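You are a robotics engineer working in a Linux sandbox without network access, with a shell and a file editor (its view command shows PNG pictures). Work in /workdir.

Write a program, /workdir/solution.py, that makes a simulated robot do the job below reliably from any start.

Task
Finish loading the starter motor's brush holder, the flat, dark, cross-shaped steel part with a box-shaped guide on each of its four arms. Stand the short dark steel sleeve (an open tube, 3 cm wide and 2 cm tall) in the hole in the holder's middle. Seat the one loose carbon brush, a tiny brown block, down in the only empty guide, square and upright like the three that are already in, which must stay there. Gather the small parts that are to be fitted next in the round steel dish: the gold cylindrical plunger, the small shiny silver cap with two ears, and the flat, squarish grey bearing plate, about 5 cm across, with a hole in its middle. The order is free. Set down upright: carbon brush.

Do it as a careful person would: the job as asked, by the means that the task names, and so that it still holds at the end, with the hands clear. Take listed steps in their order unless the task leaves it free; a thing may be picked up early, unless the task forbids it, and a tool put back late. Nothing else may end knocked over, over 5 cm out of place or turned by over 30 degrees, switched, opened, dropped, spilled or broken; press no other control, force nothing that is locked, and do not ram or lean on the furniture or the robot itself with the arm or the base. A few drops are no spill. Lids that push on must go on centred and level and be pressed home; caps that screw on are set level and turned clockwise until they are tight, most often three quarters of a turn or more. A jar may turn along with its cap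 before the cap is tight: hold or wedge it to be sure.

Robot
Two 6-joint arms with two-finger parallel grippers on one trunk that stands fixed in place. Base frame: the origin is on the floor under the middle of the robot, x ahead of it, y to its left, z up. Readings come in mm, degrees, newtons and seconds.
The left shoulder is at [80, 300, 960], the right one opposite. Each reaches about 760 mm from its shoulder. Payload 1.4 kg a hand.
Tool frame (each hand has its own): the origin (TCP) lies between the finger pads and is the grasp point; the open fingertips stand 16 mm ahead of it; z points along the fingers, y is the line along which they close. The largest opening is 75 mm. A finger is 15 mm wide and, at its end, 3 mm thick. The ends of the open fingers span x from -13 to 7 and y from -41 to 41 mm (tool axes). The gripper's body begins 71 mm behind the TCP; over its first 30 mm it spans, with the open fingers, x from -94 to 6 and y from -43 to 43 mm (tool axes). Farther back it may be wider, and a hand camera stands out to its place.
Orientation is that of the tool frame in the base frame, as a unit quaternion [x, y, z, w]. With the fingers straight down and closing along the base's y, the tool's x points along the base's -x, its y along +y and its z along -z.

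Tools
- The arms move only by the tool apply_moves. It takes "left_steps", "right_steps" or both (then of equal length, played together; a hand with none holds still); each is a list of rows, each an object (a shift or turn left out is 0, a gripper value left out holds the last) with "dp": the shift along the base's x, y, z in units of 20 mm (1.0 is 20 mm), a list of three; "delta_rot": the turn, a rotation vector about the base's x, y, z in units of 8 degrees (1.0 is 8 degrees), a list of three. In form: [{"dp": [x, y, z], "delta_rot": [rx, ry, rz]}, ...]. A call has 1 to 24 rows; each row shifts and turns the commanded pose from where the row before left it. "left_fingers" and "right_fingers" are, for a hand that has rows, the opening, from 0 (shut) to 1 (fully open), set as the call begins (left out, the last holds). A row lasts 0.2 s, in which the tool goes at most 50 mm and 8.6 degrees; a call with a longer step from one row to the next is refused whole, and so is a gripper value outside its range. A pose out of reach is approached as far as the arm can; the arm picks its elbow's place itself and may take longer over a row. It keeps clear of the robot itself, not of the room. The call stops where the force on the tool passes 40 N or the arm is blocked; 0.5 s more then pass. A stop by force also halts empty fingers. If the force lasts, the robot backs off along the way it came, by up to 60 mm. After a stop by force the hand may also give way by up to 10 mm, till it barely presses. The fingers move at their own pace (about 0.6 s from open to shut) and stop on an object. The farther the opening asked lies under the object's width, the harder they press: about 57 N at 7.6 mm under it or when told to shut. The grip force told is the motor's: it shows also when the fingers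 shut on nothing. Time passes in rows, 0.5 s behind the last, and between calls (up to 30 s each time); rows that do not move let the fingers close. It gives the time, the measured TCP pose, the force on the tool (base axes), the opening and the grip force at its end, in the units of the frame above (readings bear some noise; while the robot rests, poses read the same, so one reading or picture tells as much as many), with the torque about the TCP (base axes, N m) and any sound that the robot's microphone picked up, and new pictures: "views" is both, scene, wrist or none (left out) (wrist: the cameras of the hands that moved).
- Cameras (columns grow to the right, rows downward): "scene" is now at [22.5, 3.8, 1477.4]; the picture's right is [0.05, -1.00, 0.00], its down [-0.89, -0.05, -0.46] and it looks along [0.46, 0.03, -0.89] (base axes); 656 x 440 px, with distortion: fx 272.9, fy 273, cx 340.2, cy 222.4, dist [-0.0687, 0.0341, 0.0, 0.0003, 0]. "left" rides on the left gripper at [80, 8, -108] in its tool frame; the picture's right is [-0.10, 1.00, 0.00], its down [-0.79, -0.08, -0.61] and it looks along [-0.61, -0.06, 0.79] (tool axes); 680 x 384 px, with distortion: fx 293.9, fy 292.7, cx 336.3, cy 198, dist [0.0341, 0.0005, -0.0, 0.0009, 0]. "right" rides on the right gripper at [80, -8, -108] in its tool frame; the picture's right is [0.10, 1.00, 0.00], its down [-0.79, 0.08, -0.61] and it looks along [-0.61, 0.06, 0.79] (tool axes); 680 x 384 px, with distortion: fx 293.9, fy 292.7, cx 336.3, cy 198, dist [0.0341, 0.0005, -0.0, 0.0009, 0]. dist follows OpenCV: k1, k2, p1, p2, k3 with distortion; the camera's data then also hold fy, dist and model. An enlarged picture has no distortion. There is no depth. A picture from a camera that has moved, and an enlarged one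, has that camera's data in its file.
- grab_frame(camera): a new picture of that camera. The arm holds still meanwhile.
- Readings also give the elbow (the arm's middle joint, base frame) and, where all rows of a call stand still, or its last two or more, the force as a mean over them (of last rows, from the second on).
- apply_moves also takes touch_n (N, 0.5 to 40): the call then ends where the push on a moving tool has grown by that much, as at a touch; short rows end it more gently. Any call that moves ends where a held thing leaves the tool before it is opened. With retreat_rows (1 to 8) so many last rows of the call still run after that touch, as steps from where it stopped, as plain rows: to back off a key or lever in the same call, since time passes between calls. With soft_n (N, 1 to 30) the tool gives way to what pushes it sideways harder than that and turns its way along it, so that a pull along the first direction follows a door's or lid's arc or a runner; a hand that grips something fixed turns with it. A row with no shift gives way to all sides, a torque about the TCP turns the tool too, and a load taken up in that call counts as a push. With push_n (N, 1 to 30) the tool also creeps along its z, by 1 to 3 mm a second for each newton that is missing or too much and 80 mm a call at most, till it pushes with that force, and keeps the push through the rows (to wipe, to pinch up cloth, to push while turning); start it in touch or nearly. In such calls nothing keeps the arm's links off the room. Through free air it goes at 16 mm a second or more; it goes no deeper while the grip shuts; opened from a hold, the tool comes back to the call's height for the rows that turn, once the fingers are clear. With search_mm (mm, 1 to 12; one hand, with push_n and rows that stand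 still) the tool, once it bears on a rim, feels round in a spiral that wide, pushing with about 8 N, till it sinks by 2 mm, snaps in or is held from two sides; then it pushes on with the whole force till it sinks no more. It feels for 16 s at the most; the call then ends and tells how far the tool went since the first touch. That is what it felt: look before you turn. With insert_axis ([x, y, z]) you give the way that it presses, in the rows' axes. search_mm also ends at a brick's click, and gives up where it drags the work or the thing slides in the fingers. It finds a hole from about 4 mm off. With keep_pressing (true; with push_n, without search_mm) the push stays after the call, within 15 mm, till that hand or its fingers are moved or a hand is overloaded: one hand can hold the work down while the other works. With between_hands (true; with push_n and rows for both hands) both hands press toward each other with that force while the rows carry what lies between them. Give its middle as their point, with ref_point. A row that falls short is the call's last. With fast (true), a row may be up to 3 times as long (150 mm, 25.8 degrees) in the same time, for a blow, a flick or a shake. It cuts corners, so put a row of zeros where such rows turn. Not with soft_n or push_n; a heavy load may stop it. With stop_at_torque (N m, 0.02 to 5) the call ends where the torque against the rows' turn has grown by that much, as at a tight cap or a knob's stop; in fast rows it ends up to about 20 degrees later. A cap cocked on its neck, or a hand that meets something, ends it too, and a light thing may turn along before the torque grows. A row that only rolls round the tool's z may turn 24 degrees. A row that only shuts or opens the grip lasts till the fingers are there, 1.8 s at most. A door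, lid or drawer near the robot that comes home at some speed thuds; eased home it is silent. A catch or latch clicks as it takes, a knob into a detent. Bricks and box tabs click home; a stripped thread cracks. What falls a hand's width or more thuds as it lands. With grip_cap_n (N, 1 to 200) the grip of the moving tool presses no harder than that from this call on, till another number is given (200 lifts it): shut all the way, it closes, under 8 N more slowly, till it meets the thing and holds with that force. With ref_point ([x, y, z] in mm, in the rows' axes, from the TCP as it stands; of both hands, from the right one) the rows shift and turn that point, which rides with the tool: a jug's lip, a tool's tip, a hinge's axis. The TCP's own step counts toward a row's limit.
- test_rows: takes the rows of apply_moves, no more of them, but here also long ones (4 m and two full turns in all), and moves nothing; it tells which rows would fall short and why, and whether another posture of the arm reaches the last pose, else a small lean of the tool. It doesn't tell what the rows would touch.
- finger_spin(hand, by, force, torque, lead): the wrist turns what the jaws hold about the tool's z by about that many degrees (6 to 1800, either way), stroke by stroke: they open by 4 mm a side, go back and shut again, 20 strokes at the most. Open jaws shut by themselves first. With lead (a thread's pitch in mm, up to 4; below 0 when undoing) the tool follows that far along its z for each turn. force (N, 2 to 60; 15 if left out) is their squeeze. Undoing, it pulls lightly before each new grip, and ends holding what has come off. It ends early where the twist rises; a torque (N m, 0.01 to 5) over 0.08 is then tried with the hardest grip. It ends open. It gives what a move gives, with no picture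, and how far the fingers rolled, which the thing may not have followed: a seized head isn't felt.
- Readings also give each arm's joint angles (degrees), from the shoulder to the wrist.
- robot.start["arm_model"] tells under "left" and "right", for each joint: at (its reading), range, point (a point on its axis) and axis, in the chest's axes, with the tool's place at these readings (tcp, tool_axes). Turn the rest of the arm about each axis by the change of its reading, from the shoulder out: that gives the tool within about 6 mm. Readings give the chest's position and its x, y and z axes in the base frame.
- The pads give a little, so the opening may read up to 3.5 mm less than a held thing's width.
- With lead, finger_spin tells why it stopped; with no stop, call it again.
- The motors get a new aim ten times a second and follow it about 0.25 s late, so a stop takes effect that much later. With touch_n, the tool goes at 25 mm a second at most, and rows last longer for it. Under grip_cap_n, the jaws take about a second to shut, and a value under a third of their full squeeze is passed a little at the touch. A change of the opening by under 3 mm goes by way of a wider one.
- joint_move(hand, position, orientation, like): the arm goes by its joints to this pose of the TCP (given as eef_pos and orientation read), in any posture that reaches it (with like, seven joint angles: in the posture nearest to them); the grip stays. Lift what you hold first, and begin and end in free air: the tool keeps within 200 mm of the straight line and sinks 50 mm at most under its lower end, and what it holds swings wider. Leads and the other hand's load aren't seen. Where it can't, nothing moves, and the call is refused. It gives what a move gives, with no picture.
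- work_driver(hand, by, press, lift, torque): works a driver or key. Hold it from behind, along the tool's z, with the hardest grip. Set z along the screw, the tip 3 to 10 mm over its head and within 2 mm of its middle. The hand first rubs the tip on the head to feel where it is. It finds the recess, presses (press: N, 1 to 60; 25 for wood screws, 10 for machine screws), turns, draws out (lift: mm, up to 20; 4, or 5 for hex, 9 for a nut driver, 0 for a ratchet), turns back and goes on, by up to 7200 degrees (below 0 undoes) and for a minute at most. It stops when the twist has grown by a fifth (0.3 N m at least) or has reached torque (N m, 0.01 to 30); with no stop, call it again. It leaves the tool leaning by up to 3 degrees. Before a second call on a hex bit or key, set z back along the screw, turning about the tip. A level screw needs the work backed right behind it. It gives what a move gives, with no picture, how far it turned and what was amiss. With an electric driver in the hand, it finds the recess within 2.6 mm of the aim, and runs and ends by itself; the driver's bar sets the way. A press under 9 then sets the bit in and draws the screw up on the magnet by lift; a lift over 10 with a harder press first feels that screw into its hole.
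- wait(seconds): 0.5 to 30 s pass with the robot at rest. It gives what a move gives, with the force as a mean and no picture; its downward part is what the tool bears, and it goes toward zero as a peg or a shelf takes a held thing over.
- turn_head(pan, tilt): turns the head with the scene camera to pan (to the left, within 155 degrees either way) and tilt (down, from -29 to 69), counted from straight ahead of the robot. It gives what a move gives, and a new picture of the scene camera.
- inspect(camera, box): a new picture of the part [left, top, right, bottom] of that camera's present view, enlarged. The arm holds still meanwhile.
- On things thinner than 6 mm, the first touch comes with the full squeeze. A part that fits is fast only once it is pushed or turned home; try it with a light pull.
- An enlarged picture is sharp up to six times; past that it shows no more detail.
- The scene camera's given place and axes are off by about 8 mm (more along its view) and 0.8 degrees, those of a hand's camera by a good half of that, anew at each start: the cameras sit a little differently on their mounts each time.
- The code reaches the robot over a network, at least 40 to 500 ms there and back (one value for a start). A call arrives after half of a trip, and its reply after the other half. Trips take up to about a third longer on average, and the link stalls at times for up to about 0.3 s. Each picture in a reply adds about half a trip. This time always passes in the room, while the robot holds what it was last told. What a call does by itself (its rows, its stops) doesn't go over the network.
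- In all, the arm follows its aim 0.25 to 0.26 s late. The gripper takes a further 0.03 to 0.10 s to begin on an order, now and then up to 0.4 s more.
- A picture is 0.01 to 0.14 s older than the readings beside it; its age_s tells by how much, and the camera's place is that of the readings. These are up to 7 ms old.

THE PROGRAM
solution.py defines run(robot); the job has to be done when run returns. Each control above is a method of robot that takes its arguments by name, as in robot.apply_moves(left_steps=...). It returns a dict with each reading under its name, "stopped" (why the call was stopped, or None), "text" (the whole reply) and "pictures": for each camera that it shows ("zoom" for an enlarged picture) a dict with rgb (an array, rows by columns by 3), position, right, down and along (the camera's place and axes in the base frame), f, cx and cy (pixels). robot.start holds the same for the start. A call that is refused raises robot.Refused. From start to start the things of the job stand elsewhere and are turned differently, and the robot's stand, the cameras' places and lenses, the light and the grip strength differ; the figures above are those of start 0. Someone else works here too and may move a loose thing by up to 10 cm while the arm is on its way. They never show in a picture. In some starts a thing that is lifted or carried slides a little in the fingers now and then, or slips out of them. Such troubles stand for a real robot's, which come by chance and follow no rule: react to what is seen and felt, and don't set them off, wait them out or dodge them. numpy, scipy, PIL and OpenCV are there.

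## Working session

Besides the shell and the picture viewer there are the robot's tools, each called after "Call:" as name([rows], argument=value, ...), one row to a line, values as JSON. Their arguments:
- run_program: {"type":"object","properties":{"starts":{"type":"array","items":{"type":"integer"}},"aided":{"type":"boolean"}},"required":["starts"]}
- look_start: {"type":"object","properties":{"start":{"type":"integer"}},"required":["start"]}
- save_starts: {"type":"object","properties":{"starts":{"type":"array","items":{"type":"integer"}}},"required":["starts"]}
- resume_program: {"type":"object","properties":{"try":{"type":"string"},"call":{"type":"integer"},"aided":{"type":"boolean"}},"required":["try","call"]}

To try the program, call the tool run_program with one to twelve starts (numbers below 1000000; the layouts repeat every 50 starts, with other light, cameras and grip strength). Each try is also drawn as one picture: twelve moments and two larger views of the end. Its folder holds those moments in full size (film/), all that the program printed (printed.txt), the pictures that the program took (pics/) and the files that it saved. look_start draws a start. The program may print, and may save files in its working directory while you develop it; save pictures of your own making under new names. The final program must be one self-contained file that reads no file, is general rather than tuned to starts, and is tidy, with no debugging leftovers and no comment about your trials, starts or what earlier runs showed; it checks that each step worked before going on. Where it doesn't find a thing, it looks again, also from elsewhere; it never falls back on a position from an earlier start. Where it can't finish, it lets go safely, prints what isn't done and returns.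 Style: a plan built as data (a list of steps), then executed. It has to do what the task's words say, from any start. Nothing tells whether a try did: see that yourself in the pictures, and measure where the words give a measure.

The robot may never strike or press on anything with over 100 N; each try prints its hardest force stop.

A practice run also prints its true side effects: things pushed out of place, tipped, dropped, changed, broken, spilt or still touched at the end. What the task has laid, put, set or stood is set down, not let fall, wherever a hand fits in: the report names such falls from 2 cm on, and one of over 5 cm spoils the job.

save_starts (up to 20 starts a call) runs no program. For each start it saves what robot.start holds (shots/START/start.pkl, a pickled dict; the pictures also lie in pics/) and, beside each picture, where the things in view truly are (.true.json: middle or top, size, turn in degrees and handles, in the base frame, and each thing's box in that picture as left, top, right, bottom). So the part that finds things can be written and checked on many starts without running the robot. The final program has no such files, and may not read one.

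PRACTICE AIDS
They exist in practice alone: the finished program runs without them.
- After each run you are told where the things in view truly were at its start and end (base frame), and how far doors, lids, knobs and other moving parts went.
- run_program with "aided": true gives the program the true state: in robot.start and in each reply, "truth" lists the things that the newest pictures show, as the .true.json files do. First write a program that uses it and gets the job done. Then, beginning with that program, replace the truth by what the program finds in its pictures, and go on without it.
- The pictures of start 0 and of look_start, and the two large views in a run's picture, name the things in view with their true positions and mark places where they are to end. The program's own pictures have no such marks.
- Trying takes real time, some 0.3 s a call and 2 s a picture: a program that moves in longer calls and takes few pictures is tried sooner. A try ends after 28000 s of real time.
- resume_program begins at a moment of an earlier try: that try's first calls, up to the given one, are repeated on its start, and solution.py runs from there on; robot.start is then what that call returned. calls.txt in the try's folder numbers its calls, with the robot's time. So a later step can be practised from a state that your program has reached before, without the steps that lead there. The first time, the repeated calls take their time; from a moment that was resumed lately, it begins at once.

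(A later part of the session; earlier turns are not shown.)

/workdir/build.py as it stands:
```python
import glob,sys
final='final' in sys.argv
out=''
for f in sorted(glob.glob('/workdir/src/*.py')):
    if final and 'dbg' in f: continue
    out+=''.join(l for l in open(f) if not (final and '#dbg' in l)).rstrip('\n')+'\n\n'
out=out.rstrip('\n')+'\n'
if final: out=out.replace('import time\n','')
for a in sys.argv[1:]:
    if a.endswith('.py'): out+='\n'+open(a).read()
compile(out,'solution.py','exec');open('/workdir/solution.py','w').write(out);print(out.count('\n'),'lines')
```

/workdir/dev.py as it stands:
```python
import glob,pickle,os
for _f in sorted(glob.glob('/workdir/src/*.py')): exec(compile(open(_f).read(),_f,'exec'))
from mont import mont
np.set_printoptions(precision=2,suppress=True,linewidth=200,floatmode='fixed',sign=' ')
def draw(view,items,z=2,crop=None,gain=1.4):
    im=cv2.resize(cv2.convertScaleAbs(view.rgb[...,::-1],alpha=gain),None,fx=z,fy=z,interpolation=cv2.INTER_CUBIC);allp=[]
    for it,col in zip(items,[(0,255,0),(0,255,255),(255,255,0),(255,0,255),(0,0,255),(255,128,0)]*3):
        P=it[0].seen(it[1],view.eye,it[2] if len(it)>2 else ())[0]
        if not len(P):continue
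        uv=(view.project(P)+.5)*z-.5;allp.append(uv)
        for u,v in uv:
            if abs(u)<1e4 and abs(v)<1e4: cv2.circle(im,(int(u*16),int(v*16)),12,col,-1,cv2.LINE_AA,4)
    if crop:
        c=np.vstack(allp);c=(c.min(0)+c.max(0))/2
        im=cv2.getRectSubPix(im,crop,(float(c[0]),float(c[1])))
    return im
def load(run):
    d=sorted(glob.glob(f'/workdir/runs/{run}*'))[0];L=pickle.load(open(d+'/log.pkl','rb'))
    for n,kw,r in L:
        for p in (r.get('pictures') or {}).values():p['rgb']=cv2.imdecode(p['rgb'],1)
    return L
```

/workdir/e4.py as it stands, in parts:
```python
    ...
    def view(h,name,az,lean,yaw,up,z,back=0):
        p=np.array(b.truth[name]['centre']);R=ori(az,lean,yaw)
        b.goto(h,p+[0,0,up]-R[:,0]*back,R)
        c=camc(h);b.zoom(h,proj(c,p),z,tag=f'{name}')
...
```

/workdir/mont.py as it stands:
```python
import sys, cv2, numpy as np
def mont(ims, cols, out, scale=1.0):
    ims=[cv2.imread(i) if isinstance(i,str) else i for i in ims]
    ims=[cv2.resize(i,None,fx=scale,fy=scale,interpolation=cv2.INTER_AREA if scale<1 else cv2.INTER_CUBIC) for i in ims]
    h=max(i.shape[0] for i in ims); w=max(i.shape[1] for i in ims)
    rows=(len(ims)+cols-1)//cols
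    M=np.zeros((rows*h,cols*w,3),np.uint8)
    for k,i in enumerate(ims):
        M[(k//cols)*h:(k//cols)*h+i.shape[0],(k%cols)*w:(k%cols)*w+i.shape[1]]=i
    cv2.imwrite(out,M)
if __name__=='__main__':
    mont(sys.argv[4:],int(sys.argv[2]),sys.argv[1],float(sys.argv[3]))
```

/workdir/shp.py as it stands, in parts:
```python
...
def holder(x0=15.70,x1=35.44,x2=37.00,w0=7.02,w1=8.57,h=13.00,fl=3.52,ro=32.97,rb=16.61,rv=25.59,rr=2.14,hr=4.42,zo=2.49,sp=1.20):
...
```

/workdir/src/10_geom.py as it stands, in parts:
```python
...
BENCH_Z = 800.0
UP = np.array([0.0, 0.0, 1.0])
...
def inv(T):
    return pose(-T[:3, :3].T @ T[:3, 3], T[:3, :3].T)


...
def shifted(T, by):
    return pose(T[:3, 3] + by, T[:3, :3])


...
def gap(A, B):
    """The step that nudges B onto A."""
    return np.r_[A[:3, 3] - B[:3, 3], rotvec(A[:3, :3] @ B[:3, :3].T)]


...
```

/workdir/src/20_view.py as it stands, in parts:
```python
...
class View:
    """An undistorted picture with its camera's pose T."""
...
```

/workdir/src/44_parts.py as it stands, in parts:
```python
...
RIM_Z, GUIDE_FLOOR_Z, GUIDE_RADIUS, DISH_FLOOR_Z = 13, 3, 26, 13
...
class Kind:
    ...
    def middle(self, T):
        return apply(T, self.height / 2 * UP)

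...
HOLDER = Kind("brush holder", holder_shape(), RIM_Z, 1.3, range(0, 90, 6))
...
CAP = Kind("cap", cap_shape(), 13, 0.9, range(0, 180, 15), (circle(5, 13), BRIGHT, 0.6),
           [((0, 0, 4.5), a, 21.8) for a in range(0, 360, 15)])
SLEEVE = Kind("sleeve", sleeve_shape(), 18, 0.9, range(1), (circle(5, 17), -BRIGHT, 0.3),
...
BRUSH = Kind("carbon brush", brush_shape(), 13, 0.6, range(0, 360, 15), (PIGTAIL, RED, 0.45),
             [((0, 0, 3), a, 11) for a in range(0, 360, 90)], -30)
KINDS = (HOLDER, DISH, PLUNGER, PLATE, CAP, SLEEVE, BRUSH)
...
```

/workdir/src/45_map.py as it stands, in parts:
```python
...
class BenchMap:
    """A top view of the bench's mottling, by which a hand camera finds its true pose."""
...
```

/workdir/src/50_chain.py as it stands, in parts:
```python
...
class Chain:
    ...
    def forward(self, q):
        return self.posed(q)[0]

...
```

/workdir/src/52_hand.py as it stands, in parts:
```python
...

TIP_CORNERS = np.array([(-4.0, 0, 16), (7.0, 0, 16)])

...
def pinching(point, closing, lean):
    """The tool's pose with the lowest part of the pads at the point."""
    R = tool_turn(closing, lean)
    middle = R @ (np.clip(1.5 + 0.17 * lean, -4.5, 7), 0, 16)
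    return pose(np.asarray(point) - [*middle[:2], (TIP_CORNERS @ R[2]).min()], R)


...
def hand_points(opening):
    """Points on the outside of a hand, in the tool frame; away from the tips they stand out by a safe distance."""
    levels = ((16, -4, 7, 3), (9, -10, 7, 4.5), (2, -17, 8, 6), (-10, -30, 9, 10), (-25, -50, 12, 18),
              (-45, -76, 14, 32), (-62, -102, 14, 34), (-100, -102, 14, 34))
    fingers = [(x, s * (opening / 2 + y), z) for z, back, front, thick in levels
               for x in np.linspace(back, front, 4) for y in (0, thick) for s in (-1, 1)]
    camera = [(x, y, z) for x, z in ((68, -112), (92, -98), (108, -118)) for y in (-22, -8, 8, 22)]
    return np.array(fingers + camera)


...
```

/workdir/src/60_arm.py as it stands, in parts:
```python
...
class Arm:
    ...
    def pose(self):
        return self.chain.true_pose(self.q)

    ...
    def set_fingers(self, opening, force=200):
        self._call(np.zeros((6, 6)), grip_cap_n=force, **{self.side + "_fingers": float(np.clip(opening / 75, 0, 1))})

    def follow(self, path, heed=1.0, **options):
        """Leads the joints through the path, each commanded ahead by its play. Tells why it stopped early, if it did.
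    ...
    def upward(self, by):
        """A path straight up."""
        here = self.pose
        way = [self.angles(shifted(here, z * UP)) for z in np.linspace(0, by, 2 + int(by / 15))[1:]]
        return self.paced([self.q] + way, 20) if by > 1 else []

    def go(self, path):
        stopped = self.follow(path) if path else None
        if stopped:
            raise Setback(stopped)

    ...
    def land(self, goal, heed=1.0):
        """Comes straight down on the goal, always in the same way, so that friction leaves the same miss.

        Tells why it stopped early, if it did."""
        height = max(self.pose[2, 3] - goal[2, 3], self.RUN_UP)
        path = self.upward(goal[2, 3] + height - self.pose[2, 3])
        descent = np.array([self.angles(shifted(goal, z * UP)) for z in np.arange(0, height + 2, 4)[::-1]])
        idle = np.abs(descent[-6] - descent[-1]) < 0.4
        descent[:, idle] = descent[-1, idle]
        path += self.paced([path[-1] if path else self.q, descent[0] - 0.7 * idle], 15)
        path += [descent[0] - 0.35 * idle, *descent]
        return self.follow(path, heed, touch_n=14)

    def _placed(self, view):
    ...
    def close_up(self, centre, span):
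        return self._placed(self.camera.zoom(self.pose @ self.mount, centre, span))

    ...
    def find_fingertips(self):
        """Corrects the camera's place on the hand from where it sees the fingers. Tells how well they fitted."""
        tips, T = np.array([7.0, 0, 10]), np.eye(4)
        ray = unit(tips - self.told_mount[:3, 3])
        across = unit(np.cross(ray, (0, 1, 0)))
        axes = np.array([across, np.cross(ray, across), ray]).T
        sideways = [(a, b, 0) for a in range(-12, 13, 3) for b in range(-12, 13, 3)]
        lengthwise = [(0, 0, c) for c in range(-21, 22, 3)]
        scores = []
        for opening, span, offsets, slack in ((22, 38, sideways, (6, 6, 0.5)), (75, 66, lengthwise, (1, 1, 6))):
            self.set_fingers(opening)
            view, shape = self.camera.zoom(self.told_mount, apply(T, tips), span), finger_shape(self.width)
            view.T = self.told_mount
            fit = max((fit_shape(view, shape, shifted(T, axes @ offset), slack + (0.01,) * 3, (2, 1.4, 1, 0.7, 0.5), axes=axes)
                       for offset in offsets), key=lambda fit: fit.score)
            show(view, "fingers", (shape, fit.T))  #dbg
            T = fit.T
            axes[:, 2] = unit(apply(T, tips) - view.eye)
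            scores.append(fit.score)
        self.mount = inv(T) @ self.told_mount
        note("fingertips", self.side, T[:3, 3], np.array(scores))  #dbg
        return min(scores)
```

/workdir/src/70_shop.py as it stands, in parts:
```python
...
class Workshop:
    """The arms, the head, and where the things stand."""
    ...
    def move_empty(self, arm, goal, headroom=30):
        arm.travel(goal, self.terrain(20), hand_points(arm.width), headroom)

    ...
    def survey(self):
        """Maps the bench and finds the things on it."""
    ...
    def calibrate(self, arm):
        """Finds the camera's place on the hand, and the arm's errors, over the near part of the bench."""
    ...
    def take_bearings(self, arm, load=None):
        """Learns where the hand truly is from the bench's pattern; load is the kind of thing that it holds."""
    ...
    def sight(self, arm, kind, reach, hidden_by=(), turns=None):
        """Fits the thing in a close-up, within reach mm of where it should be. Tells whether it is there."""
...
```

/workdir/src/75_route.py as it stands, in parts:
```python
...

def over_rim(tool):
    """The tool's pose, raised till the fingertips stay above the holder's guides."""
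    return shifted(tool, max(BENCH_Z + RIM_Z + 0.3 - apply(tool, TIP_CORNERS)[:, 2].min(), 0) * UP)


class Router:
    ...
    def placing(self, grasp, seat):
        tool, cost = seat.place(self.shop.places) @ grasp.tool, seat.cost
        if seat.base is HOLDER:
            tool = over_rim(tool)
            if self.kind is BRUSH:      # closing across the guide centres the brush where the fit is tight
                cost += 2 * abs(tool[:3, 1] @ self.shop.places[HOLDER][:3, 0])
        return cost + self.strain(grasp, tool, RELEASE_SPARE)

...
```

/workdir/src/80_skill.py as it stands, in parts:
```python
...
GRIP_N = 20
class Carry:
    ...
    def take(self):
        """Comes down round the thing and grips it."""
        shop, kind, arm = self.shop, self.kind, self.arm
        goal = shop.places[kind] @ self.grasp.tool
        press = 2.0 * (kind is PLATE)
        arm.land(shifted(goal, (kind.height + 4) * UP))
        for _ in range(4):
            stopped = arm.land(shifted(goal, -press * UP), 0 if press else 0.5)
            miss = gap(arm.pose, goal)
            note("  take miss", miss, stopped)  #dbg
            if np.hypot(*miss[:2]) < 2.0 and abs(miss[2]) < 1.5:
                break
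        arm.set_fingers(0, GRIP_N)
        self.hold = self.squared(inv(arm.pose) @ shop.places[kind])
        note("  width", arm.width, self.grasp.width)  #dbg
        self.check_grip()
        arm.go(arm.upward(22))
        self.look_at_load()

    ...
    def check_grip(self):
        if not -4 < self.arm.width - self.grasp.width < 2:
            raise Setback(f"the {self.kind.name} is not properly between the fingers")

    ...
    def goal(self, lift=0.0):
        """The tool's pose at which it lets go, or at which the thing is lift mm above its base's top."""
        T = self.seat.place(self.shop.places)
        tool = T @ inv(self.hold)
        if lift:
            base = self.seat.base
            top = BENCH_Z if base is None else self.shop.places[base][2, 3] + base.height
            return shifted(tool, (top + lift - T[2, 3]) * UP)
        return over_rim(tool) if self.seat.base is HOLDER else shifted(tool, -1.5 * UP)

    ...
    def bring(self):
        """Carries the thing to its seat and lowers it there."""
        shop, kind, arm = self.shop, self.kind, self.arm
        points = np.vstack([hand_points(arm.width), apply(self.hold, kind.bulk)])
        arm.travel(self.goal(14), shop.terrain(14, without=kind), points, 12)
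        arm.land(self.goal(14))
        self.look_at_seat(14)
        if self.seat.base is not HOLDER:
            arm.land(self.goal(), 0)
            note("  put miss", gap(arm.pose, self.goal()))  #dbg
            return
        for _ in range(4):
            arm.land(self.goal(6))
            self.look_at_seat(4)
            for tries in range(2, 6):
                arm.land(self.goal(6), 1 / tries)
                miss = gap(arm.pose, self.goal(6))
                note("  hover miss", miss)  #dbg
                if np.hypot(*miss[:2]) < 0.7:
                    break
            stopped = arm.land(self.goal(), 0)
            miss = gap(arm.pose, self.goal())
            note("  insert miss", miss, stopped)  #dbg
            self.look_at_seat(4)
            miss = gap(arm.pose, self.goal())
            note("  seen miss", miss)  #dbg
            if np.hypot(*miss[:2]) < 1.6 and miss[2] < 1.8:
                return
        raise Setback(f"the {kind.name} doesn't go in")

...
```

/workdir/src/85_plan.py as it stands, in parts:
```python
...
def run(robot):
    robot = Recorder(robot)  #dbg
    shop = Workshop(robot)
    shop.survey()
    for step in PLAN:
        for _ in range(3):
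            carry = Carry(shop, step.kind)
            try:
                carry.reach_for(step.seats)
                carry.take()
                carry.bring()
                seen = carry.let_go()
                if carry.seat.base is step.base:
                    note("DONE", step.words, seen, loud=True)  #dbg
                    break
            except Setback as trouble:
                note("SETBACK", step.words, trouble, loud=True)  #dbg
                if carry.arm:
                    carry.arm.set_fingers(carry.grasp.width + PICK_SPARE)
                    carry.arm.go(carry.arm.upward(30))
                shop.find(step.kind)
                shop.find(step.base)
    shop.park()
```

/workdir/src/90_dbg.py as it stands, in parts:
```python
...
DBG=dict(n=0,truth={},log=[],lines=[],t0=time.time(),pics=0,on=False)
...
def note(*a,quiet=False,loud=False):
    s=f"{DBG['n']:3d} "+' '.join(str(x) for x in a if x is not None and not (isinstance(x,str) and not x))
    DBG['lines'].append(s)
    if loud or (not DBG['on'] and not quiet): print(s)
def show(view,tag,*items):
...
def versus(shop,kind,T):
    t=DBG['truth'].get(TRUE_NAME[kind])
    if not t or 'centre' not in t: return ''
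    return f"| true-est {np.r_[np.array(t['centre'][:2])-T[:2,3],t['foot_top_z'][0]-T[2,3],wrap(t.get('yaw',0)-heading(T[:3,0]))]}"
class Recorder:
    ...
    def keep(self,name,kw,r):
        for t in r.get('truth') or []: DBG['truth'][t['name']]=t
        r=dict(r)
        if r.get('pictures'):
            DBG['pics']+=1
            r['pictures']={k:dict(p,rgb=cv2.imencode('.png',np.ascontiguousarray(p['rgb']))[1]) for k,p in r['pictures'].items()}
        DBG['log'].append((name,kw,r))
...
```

View /workdir/v/a.png

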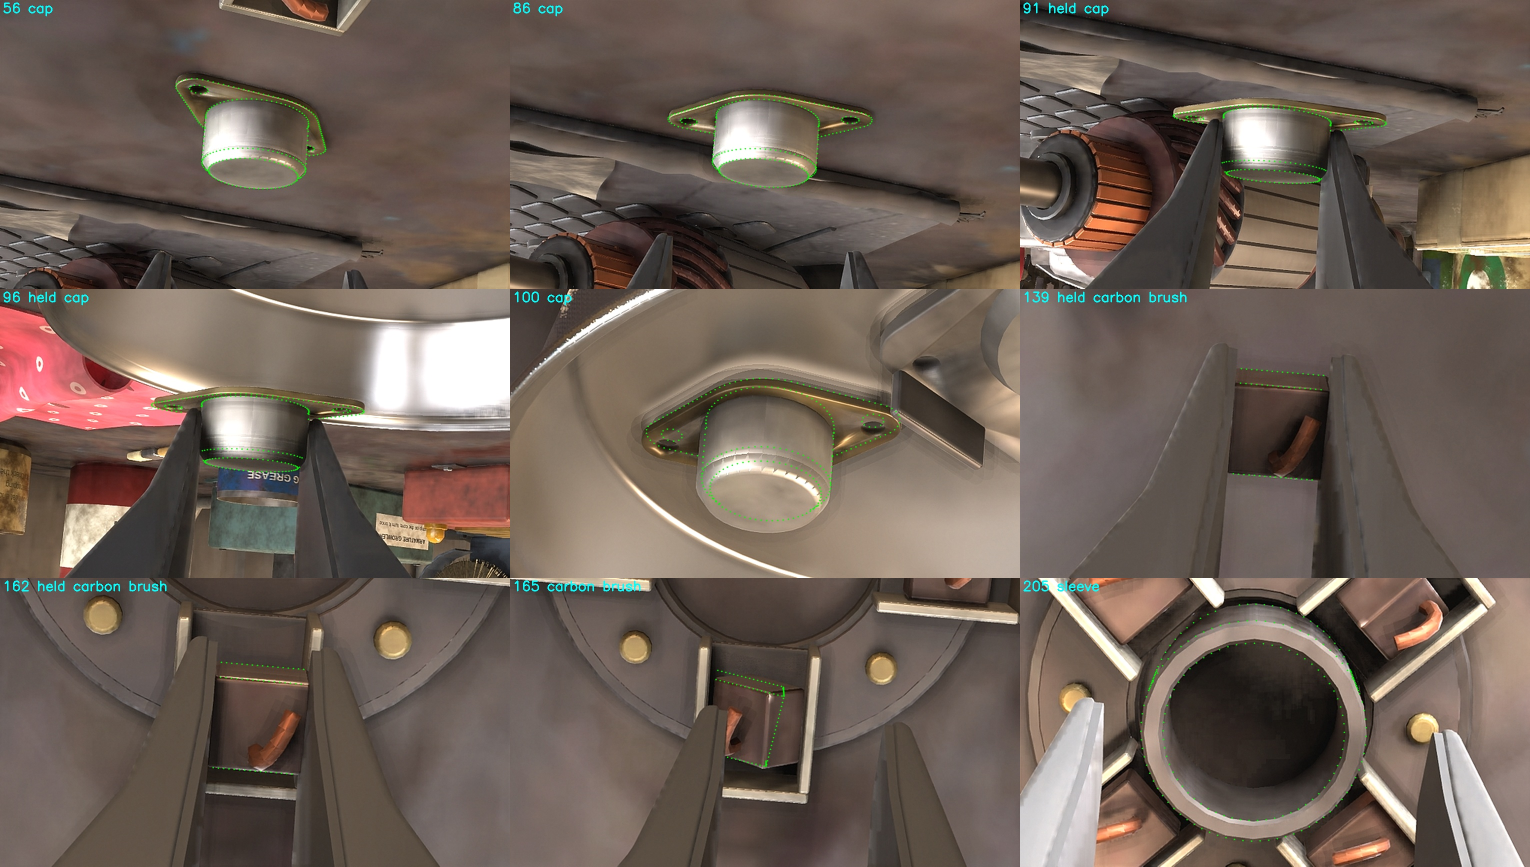

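```bash
cd /workdir && sed -i 's/return self.follow(path, heed, touch_n=14)/return self.follow(path, heed)/' src/60_arm.py && cat >> src/90_dbg.py <<'E'
def checkpoint(shop):
    if not DBG['on']: return
    arms=[dict(error=a.chain.error,doubt=a.chain.doubt,last=a.chain.last_fixed,q=a.q,aim=a.aim,mount=a.mount,width=a.width,calibrated=a.calibrated) for a in shop.arms]
    pickle.dump(dict(arms=arms,places={k.name:T for k,T in shop.places.items()},map=(shop.map.image,shop.map.cover),head=(shop.head_pose,shop.head_error,shop.clear_to)),open(f"cp{DBG['n']}.pkl",'wb'))
def restore(robot,run,n):
    d=f'/workdir/runs/{run}';c=pickle.load(open(f'{d}/cp{n}.pkl','rb'));S=pickle.load(open(d+'/log.pkl','rb'))[0][2]
    for p in S['pictures'].values():p['rgb']=cv2.imdecode(p['rgb'],1)
    robot=Recorder(robot);robot.start=S;robot.keep('start',{},S);DBG['log']=DBG['log'][-1:];shop=Workshop(robot);DBG['n']=n
    for a,s in zip(shop.arms,c['arms']):
        a.chain.error,a.chain.doubt,a.chain.last_fixed,a.q,a.aim,a.mount,a.width,a.calibrated=s.values()
    shop.places={k:c['places'][k.name] for k in KINDS if k.name in c['places']}
    shop.map=BenchMap([]);shop.map.image,shop.map.cover=c['map'];shop.head_pose,shop.head_error,shop.clear_to=c['head']
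    return shop
E
sed -i 's/^    for step in PLAN:$/    for step in PLAN:\n        checkpoint(shop)  #dbg/' src/85_plan.py
cat > e8.py <<'E'
def _run(robot):
    robot=Recorder(robot);shop=Workshop(robot);shop.survey();R=shop.arms[1];shop.calibrate(R);checkpoint(shop)
    for closing,lean,w,x in ((90,0,15,420),(90,0,40,420),(90,20,15,420),(90,46,25,440),(0,-20,15,420),(0,-35,15,420)):
        R.set_fingers(w);G=pinching((x,-215,800),closing,lean)
        shop.move_empty(R,shifted(G,15*UP),12);R.land(shifted(G,8*UP));shop.take_bearings(R)
        o=[]
        for d in (2,5):
            R.land(shifted(G,-d*UP),0);shop.take_bearings(R);o.append(gap(R.pose,G))
        note('touch',closing,lean,w,*o,loud=True)
        R.go(R.upward(30))
    checkpoint(shop)
    k=CAP;T=shop.places[k]
    G=pinching((*T[:2,3],804.5),101,46);R.set_fingers(36);shop.move_empty(R,shifted(G,25*UP),14);R.land(shifted(G,22*UP));shop.take_bearings(R);shop.sight(R,k,8);T=shop.places[k]
    G=pinching(T[:3,3]+4.5*UP,101,46);R.land(shifted(G,15*UP));R.land(G);note(gap(R.pose,G),loud=True);checkpoint(shop)
    for w in (30,25,22,18,14):
        R.set_fingers(w,20);v=R.close_up(k.middle(T),45);show(v,'cl',(k.shape,T));note(w,R.width,versus(shop,k,T),loud=True)
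    R.set_fingers(36);R.go(R.upward(30))
E
python build.py e8.py
python - <<'E'
from dev import *
L=load('011_start0');S=L[0][2];tp=lambda r:pose(r['right_eef_pos'],Rotation.from_quat(r['right_orientation']).as_matrix())
M=inv(tp(S))@View(S['pictures']['right']).told
print(S['right_eef_pos'],S['right_orientation'],{k:v for k,v in S['pictures']['right'].items() if k!='rgb'})
for i in range(145,164):
    n,kw,r=L[i]
    if 'right_eef_pos' in r:T=tp(r);print(i,n,T[:3,3],r['right_contact_force'])
    else:print(i,'  ',gap(View(list(r['pictures'].values())[0]).told@inv(M),T))
E
```

```text
1528 lines
[251.0, -107.2, 1031.9] [-0.001, 1.0, -0.002, 0.001] {'position': array([ 171.10, -115.30, 1139.70]), 'right': array([-0.10,  0.99, -0.00]), 'down': array([ 0.79,  0.08,  0.61]), 'along': array([ 0.61,  0.06, -0.79]), 'f': 293.9, 'cx': 336.3, 'cy': 198.0, 'fy': 292.7, 'dist': array([ 0.03,  0.00, -0.00,  0.00,  0.00]), 'model': 'radial', 'age_s': 0.031}
145 apply_moves [ 471.10 -126.60  831.40] [-1.1, -0.5, 1.9]
146    [ 1.04 -0.48 -0.58 -0.04  0.04  0.07]
147    [ 1.05 -0.48 -0.48 -0.04  0.03  0.07]
148    [ 1.04 -0.48 -0.48 -0.04  0.04  0.07]
149 apply_moves [ 471.30 -126.40  830.80] [-3.6, -1.0, 1.7]
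150 apply_moves [ 472.10 -126.30  824.70] [-0.5, -1.3, 3.6]
151    [ 0.64 -0.31  0.14  0.07  0.08  0.04]
152    [ 0.64 -0.30  0.04  0.07  0.08  0.04]
153    [ 0.64 -0.30  0.04  0.08  0.08  0.04]
154 apply_moves [ 471.10 -126.60  829.90] [2.4, -0.2, 2.2]
155    [ 0.89 -0.51 -0.00 -0.02  0.04  0.09]
156    [ 0.88 -0.52 -0.10 -0.02  0.05  0.09]
157    [ 0.87 -0.52 -0.10 -0.02  0.05  0.10]
158 apply_moves [ 470.90 -126.20  831.70] [1.6, 0.1, 0.8]
159 apply_moves [ 471.70 -126.30  825.20] [-0.3, -0.3, 1.0]
160    [ 0.98  0.04 -0.30  0.01  0.09  0.08]
161    [ 0.98  0.04 -0.30  0.01  0.09  0.08]
162    [ 0.98  0.04 -0.30  0.01  0.09  0.08]
163 apply_moves [ 472.10 -126.00  825.20] [-0.2, -1.2, 2.8]
```

Call:
run_program(starts=[0], aided=true)

```text
start 0: the program ran to its end; ended at 216 s after 94 calls; force stops 0; side effects: none; picture: runs/012_start0/film.png
truly, at the start (base frame, mm): keeper sleeve middle [357.0, -18.0, 809.0], turned -175.0 degrees; bore of the brush holder top [470.0, -100.0, 800.0], turned -90.0 degrees; worn carbon brush middle [328.0, -305.0, 807.0], turned -34.0 degrees; right brush guide top [470.0, -126.0, 803.0], turned -90.0 degrees; solenoid plunger middle [488.0, 50.0, 809.0], turned 4.0 degrees; dish top [486.0, 165.0, 814.0], turned 175.0 degrees; shaft cap middle [565.0, -88.0, 807.0], turned 87.0 degrees; bearing plate middle [345.0, 327.0, 804.0], turned -167.0 degrees; steel parts dish middle [486.0, 165.0, 821.0], turned 175.0 degrees; carbon brush middle [445.0, -100.0, 810.0], turned -90.0 degrees; carbon brush middle [470.0, -74.0, 810.0], turned -90.0 degrees; brush holder middle [470.0, -100.0, 806.0], turned -90.0 degrees; carbon brush middle [496.0, -100.0, 810.0], turned -90.0 degrees
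truly, at the end (base frame, mm): keeper sleeve middle [357.0, -18.0, 809.0], turned -175.0 degrees; bore of the brush holder top [470.0, -100.0, 800.0], turned -90.0 degrees; worn carbon brush middle [328.0, -305.0, 807.0], turned -34.0 degrees; right brush guide top [470.0, -126.0, 803.0], turned -90.0 degrees; solenoid plunger middle [488.0, 50.0, 809.0], turned 4.0 degrees; dish top [486.0, 165.0, 814.0], turned 175.0 degrees; shaft cap middle [566.0, -87.0, 807.0], turned 86.0 degrees; bearing plate middle [345.0, 327.0, 804.0], turned -167.0 degrees; steel parts dish middle [486.0, 165.0, 821.0], turned 175.0 degrees; carbon brush middle [496.0, -100.0, 810.0], turned -90.0 degrees; carbon brush middle [470.0, -74.0, 810.0], turned -90.0 degrees; brush holder middle [470.0, -100.0, 806.0], turned -90.0 degrees; carbon brush middle [445.0, -100.0, 810.0], turned -90.0 degrees; scrap of emery cloth middle [662.0, -165.0, 806.0], its own corners [[646.0, -122.0, 805.0], [642.0, -207.0, 807.0], [679.0, -208.0, 806.0], [682.0, -124.0, 807.0]], 94% lying open; starter armature middle [741.0, -60.0, 834.0], turned -131.0 degrees; brush spring middle [695.0, -190.0, 809.0], turned 20.0 degrees
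truly, parts that move: centre plate turns from 0 (shut) to 360 (open) degrees: 0 at the start, 0 to 0 on the way, 0 at the end
 28 touch 90 0 15 [ 1.18  0.39  1.79  0.18  0.06  0.28] [ 1.11  0.28  1.78  0.17 -0.06  0.23]
 37 touch 90 0 40 [ 0.73  1.48  1.80  0.14 -0.08  0.01] [ 0.73  1.96  1.79  0.07  0.04  0.12]
 46 touch 90 20 15 [-0.06  1.10  1.81  0.07  0.23 -0.23] [-0.44  0.20  1.86  0.10  0.01 -0.35]
 55 touch 90 46 25 [ 1.33 -0.04  1.49 -0.08 -0.87 -0.12] [ 1.33  0.97  1.45 -0.15 -0.81 -0.12]
 64 touch 0 -20 15 [ 1.55  0.30  2.28 -0.13  0.27  0.06] [ 0.75  0.17  2.20 -0.04 -0.02 -0.09]
 73 touch 0 -35 15 [ 1.77  0.24  2.66  0.11 -0.16  0.34] [ 1.88 -0.34  2.47  0.57  0.10  0.06]
 82 [-0.26  0.42  0.19  0.14  0.01  0.16]
 84 30 31.3 | true-est [-12.78  10.65  -0.27  31.36]
 86 25 25.2 | true-est [-12.78  12.65  -0.27  31.36]
 88 22 22.4 | true-est [-12.78  11.65  -0.27  30.36]
 90 18 20.8 | true-est [-11.78  11.65  -0.27  30.36]
 92 14 20.8 | true-est [-11.78  11.65  -0.27  30.36]
 94 calls 94 pics 40 wall 219 cpu 45
```

```bash
cd /workdir
python - <<'E'
def sub(f,*pairs):
    s=open(f).read()
    for a,b in pairs:
        assert a in s,(f,a);s=s.replace(a,b)
    open(f,'w').write(s)
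open('ed.py','w').write('''def sub(f,*pairs):
    f='/workdir/src/'+f;s=open(f).read()
    for a,b in pairs:
        assert s.count(a)==1,(f,s.count(a),a);s=s.replace(a,b)
    open(f,'w').write(s)
def between(f,a,b,new):
    f='/workdir/src/'+f;s=open(f).read();i=s.index(a);j=s.index(b,i+1) if b else len(s)
    open(f,'w').write(s[:i]+new+s[j:])
''')
from ed import *
sub('52_hand.py',("[(-4.0, 0, 16), (7.0, 0, 16)]","[(-5.7, 0, 17.7), (7.3, 0, 17.7)]"),
 ("np.clip(1.5 + 0.17 * lean, -4.5, 7), 0, 16)","np.clip(1 + 0.19 * lean, -5.7, 7.3), 0, 17.7)"),
 ("((16, -4, 7, 3), (9, -10, 7, 4.5), (2, -17, 8, 6),","((17.7, -5.7, 7.3, 3), (9, -13, 7.3, 4.5), (2, -19, 8, 6),"))
sub('60_arm.py',("        path += [descent[0] - 0.35 * idle, *descent]\n        return self.follow(path, heed)\n",
"        self.go(path + [descent[0] - 0.35 * idle, *descent, descent[-1], descent[-1]], heed)\n"),
 ('''same miss.

        Tells why it stopped early, if it did."""''','same miss."""'),
 ("def go(self, path):\n        stopped = self.follow(path) if","def go(self, path, heed=1.0):\n        stopped = self.follow(path, heed) if"),
 ("            view.T = self.told_mount\n","            view.T = self.told_mount = inv(self.chain.forward(self.q)) @ view.told\n"))
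sub('75_route.py',("def over_rim(tool):","def over_rim(tool, holder):"),("max(BENCH_Z + RIM_Z + 0.3","max(holder[2, 3] + RIM_Z + 0.3"),("tool = over_rim(tool)","tool = over_rim(tool, self.shop.places[HOLDER])"))
sub('44_parts.py',("[((0, 0, 3), a, 11)","[((0, 0, 4.5), a, 11.5)"),("((0, 0, 4.5), a, 21.8)","((0, 0, 3.5), a, 21.8)"))
sub('80_skill.py',("stopped = arm.land(shifted(goal, -press","arm.land(shifted(goal, -press"),('miss, stopped)  #dbg\n            if np.hypot(*miss[:2]) < 2.0 and abs(miss[2]) < 1.5:','miss)  #dbg\n            if np.hypot(*miss[:2]) < 2.0 and abs(miss[2]) < (0.8 if kind is BRUSH else 1.5):'),
 ("        arm.set_fingers(0, GRIP_N)\n","        arm.set_fingers(self.grasp.width + 1.5, GRIP_N)\n        arm.set_fingers(self.grasp.width - 5, GRIP_N)\n"),
 ("if not -4 < self.arm.width","if not -3 < self.arm.width"),
 ("over_rim(tool) if","over_rim(tool, self.shop.places[HOLDER]) if"),
 ("stopped = arm.land(self.goal(), 0)","arm.land(self.goal(), 0)"),('note("  insert miss", miss, stopped)','note("  insert miss", miss)'),
 ("< 1.6 and miss[2] < 1.8","< 1.5 and miss[2] < 1.2"))
E
python build.py
```

```text
1508 lines
```

Call:
run_program(starts=[1,2,3,5], aided=true)

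```text
start 1: the program ran to its end; ended at 476 s after 194 calls; force stops 0; side effects: none; picture: runs/013_start1/film.png
truly, at the start (base frame, mm): keeper sleeve middle [484.0, 79.0, 809.0], turned -4.0 degrees; bore of the brush holder top [570.0, -50.0, 800.0], turned -90.0 degrees; worn carbon brush middle [597.0, -196.0, 807.0], turned 34.0 degrees; right brush guide top [570.0, -76.0, 803.0], turned -90.0 degrees; solenoid plunger middle [450.0, 196.0, 809.0], turned 42.0 degrees; dish top [620.0, 150.0, 814.0], turned -90.0 degrees; shaft cap middle [674.0, -101.0, 807.0], turned 25.0 degrees; bearing plate middle [532.0, 326.0, 804.0], turned 79.0 degrees; steel parts dish middle [620.0, 150.0, 821.0], turned -90.0 degrees; carbon brush middle [545.0, -50.0, 810.0], turned -90.0 degrees; brush holder middle [570.0, -50.0, 806.0], turned -90.0 degrees; carbon brush middle [596.0, -50.0, 810.0], turned -90.0 degrees; carbon brush middle [570.0, -24.0, 810.0], turned -90.0 degrees; scrap of emery cloth middle [762.0, -115.0, 806.0], its own corners [[746.0, -72.0, 805.0], [742.0, -157.0, 807.0], [779.0, -158.0, 806.0], [782.0, -74.0, 807.0]], 94% lying open
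truly, at the end (base frame, mm): keeper sleeve middle [570.0, -49.0, 811.0], turned -140.0 degrees; bore of the brush holder top [570.0, -50.0, 800.0], turned -90.0 degrees; worn carbon brush middle [569.0, -75.0, 810.0], turned 89.0 degrees; right brush guide top [570.0, -76.0, 803.0], turned -90.0 degrees; solenoid plunger middle [628.0, 181.0, 823.0], turned -13.0 degrees; dish top [620.0, 150.0, 814.0], turned -90.0 degrees; shaft cap middle [643.0, 127.0, 821.0], turned 58.0 degrees; bearing plate middle [593.0, 138.0, 818.0], turned 27.0 degrees; steel parts dish middle [620.0, 150.0, 821.0], turned -90.0 degrees
truly, parts that move: tester switch turns from -18 (shut) to 18 (open) degrees: -17.9 at the start, -17.9 to -17.9 on the way, -17.9 at the end; spring coil slides from 0 (shut) to 5 (open) mm: 0 at the start, 0 to 0 on the way, 0 at the end; centre plate turns from 0 (shut) to 360 (open) degrees: 0 at the start, 0 to 0 on the way, 0 at the end; shift fork turns from 0 (shut) to 22 (open) degrees: -0 at the start, -0 to -0 on the way, -0 at the end
 40 DONE lay the bearing plate in the dish True
 93 DONE lay the cap in the dish True
113 DONE lay the plunger in the dish True
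163 DONE seat the carbon brush in the empty guide True
192 DONE stand the sleeve in the holder's middle True
194 calls 194 pics 78 wall 607 cpu 63

start 2: the program ran to its end; ended at 518 s after 201 calls; force stops 0; side effects: none; picture: runs/013_start2/film.png
truly, at the start (base frame, mm): keeper sleeve middle [399.0, 19.0, 809.0], turned 72.0 degrees; bore of the brush holder top [520.0, -50.0, 800.0], turned -90.0 degrees; worn carbon brush middle [389.0, -127.0, 807.0], turned 125.0 degrees; right brush guide top [520.0, -76.0, 803.0], turned -90.0 degrees; solenoid plunger middle [398.0, 290.0, 809.0], turned -149.0 degrees; dish top [570.0, 150.0, 814.0], turned -90.0 degrees; shaft cap middle [559.0, 27.0, 807.0], turned -137.0 degrees; bearing plate middle [452.0, 400.0, 804.0], turned 44.0 degrees; steel parts dish middle [570.0, 150.0, 821.0], turned -90.0 degrees; carbon brush middle [495.0, -50.0, 810.0], turned -90.0 degrees; brush holder middle [520.0, -50.0, 806.0], turned -90.0 degrees; carbon brush middle [546.0, -50.0, 810.0], turned -90.0 degrees; carbon brush middle [520.0, -24.0, 810.0], turned -90.0 degrees; spring coil middle [720.0, -243.0, 809.0], slid to 0.0 (shut 0.0, open 5.0); scrap of emery cloth middle [712.0, -115.0, 806.0], its own corners [[696.0, -72.0, 805.0], [692.0, -157.0, 807.0], [729.0, -158.0, 806.0], [732.0, -74.0, 807.0]], 94% lying open
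truly, at the end (base frame, mm): keeper sleeve middle [522.0, -49.0, 810.0], turned -78.0 degrees; bore of the brush holder top [521.0, -49.0, 800.0], turned -90.0 degrees; worn carbon brush middle [521.0, -74.0, 810.0], turned -91.0 degrees; right brush guide top [521.0, -75.0, 803.0], turned -90.0 degrees; solenoid plunger middle [581.0, 180.0, 824.0], turned -16.0 degrees; dish top [570.0, 150.0, 814.0], turned -90.0 degrees; shaft cap middle [593.0, 126.0, 821.0], turned -126.0 degrees; bearing plate middle [543.0, 144.0, 818.0], turned 3.0 degrees; steel parts dish middle [570.0, 150.0, 821.0], turned -90.0 degrees
truly, parts that move: spring coil slides from 0 (shut) to 5 (open) mm: 0 at the start, 0 to 0 on the way, 0 at the end; tester switch turns from -18 (shut) to 18 (open) degrees: -17.9 at the start, -17.9 to -17.9 on the way, -17.9 at the end; centre plate turns from 0 (shut) to 360 (open) degrees: 0 at the start, 0 to 0 on the way, 0 at the end; shift fork turns from 0 (shut) to 22 (open) degrees: -0 at the start, -0 to -0 on the way, -0 at the end
 40 DONE lay the bearing plate in the dish True
 60 DONE lay the cap in the dish True
100 DONE lay the plunger in the dish True
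142 DONE seat the carbon brush in the empty guide True
199 DONE stand the sleeve in the holder's middle True
201 calls 201 pics 90 wall 667 cpu 63

start 3: the program ran to its end; ended at 434 s after 188 calls; force stops 0; side effects: none; picture: runs/013_start3/film.png
truly, at the start (base frame, mm): keeper sleeve middle [433.0, -94.0, 809.0], turned 46.0 degrees; bore of the brush holder top [520.0, -150.0, 800.0], turned -90.0 degrees; worn carbon brush middle [457.0, -279.0, 807.0], turned 31.0 degrees; right brush guide top [520.0, -176.0, 803.0], turned -90.0 degrees; solenoid plunger middle [374.0, 137.0, 809.0], turned 106.0 degrees; dish top [570.0, 50.0, 814.0], turned -90.0 degrees; shaft cap middle [636.0, -119.0, 807.0], turned 14.0 degrees; bearing plate middle [499.0, 214.0, 804.0], turned 50.0 degrees; steel parts dish middle [570.0, 50.0, 821.0], turned -90.0 degrees; carbon brush middle [495.0, -150.0, 810.0], turned -90.0 degrees; carbon brush middle [520.0, -125.0, 810.0], turned -90.0 degrees; brush holder middle [520.0, -150.0, 806.0], turned -90.0 degrees; carbon brush middle [546.0, -150.0, 810.0], turned -90.0 degrees; tester switch middle [718.0, 482.0, 824.0], turned to -17.9 degrees (shut -18.0, open 18.0); spotted rag middle [804.0, 140.0, 807.0], its own corners [[702.0, 250.0, 801.0], [703.0, 43.0, 801.0], [902.0, 52.0, 801.0], [911.0, 228.0, 801.0]], 74% lying open
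truly, at the end (base frame, mm): keeper sleeve middle [519.0, -150.0, 811.0], turned 33.0 degrees; bore of the brush holder top [520.0, -150.0, 800.0], turned -90.0 degrees; worn carbon brush middle [519.0, -175.0, 810.0], turned -90.0 degrees; right brush guide top [520.0, -176.0, 803.0], turned -90.0 degrees; solenoid plunger middle [581.0, 79.0, 823.0], turned -26.0 degrees; dish top [570.0, 50.0, 814.0], turned -90.0 degrees; shaft cap middle [592.0, 24.0, 821.0], turned -34.0 degrees; bearing plate middle [541.0, 45.0, 818.0], turned 14.0 degrees; steel parts dish middle [570.0, 50.0, 821.0], turned -90.0 degrees
truly, parts that move: tester switch turns from -18 (shut) to 18 (open) degrees: -17.9 at the start, -17.9 to -17.9 on the way, -17.9 at the end; spring coil slides from 0 (shut) to 5 (open) mm: 0 at the start, 0 to 0 on the way, 0 at the end; centre plate turns from 0 (shut) to 360 (open) degrees: 0 at the start, 0 to 0 on the way, 0 at the end; shift fork turns from 0 (shut) to 22 (open) degrees: -0 at the start, -0 to -0 on the way, -0 at the end; drive pinion slides from 0 (shut) to 15 (open) mm: -0 at the start, -0 to -0 on the way, -0 at the end
 40 DONE lay the bearing plate in the dish True
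 80 DONE lay the cap in the dish False
122 DONE lay the plunger in the dish True
156 DONE seat the carbon brush in the empty guide True
186 DONE stand the sleeve in the holder's middle True
188 calls 188 pics 75 wall 566 cpu 62

start 5: the program ran to its end; ended at 389 s after 162 calls; force stops 0; side effects: none; picture: runs/013_start5/film.png
truly, at the start (base frame, mm): keeper sleeve middle [330.0, -40.0, 809.0], turned -110.0 degrees; bore of the brush holder top [470.0, -150.0, 800.0], turned -90.0 degrees; worn carbon brush middle [355.0, -339.0, 807.0], turned -4.0 degrees; right brush guide top [470.0, -176.0, 803.0], turned -90.0 degrees; solenoid plunger middle [355.0, 127.0, 809.0], turned -97.0 degrees; dish top [514.0, 2.0, 814.0], turned -180.0 degrees; shaft cap middle [549.0, -155.0, 807.0], turned -136.0 degrees; bearing plate middle [401.0, 248.0, 804.0], turned 175.0 degrees; steel parts dish middle [514.0, 2.0, 821.0], turned -180.0 degrees; carbon brush middle [445.0, -150.0, 810.0], turned -90.0 degrees; carbon brush middle [470.0, -124.0, 810.0], turned -90.0 degrees; brush holder middle [470.0, -150.0, 806.0], turned -90.0 degrees; carbon brush middle [496.0, -150.0, 810.0], turned -90.0 degrees
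truly, at the end (base frame, mm): keeper sleeve middle [469.0, -151.0, 809.0], turned -140.0 degrees; bore of the brush holder top [470.0, -150.0, 800.0], turned -91.0 degrees; worn carbon brush middle [469.0, -176.0, 810.0], turned -90.0 degrees; right brush guide top [469.0, -176.0, 803.0], turned -91.0 degrees; solenoid plunger middle [500.0, 30.0, 824.0], turned 14.0 degrees; dish top [514.0, 2.0, 814.0], turned -180.0 degrees; shaft cap middle [548.0, 8.0, 821.0], turned -96.0 degrees; bearing plate middle [502.0, -24.0, 818.0], turned 93.0 degrees; steel parts dish middle [514.0, 2.0, 821.0], turned -180.0 degrees; carbon brush middle [440.0, -150.0, 810.0], turned -91.0 degrees; brush holder middle [470.0, -150.0, 806.0], turned -91.0 degrees
truly, parts that move: tester switch turns from -18 (shut) to 18 (open) degrees: -17.9 at the start, -17.9 to -17.9 on the way, -17.9 at the end; centre plate turns from 0 (shut) to 360 (open) degrees: 0 at the start, 0 to 0 on the way, 0 at the end; spring coil slides from 0 (shut) to 5 (open) mm: 0 at the start, 0 to 0 on the way, 0 at the end
 40 DONE lay the bearing plate in the dish True
 70 DONE lay the cap in the dish False
 92 DONE lay the plunger in the dish True
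131 DONE seat the carbon brush in the empty guide True
160 DONE stand the sleeve in the holder's middle True
162 calls 162 pics 72 wall 517 cpu 60
```

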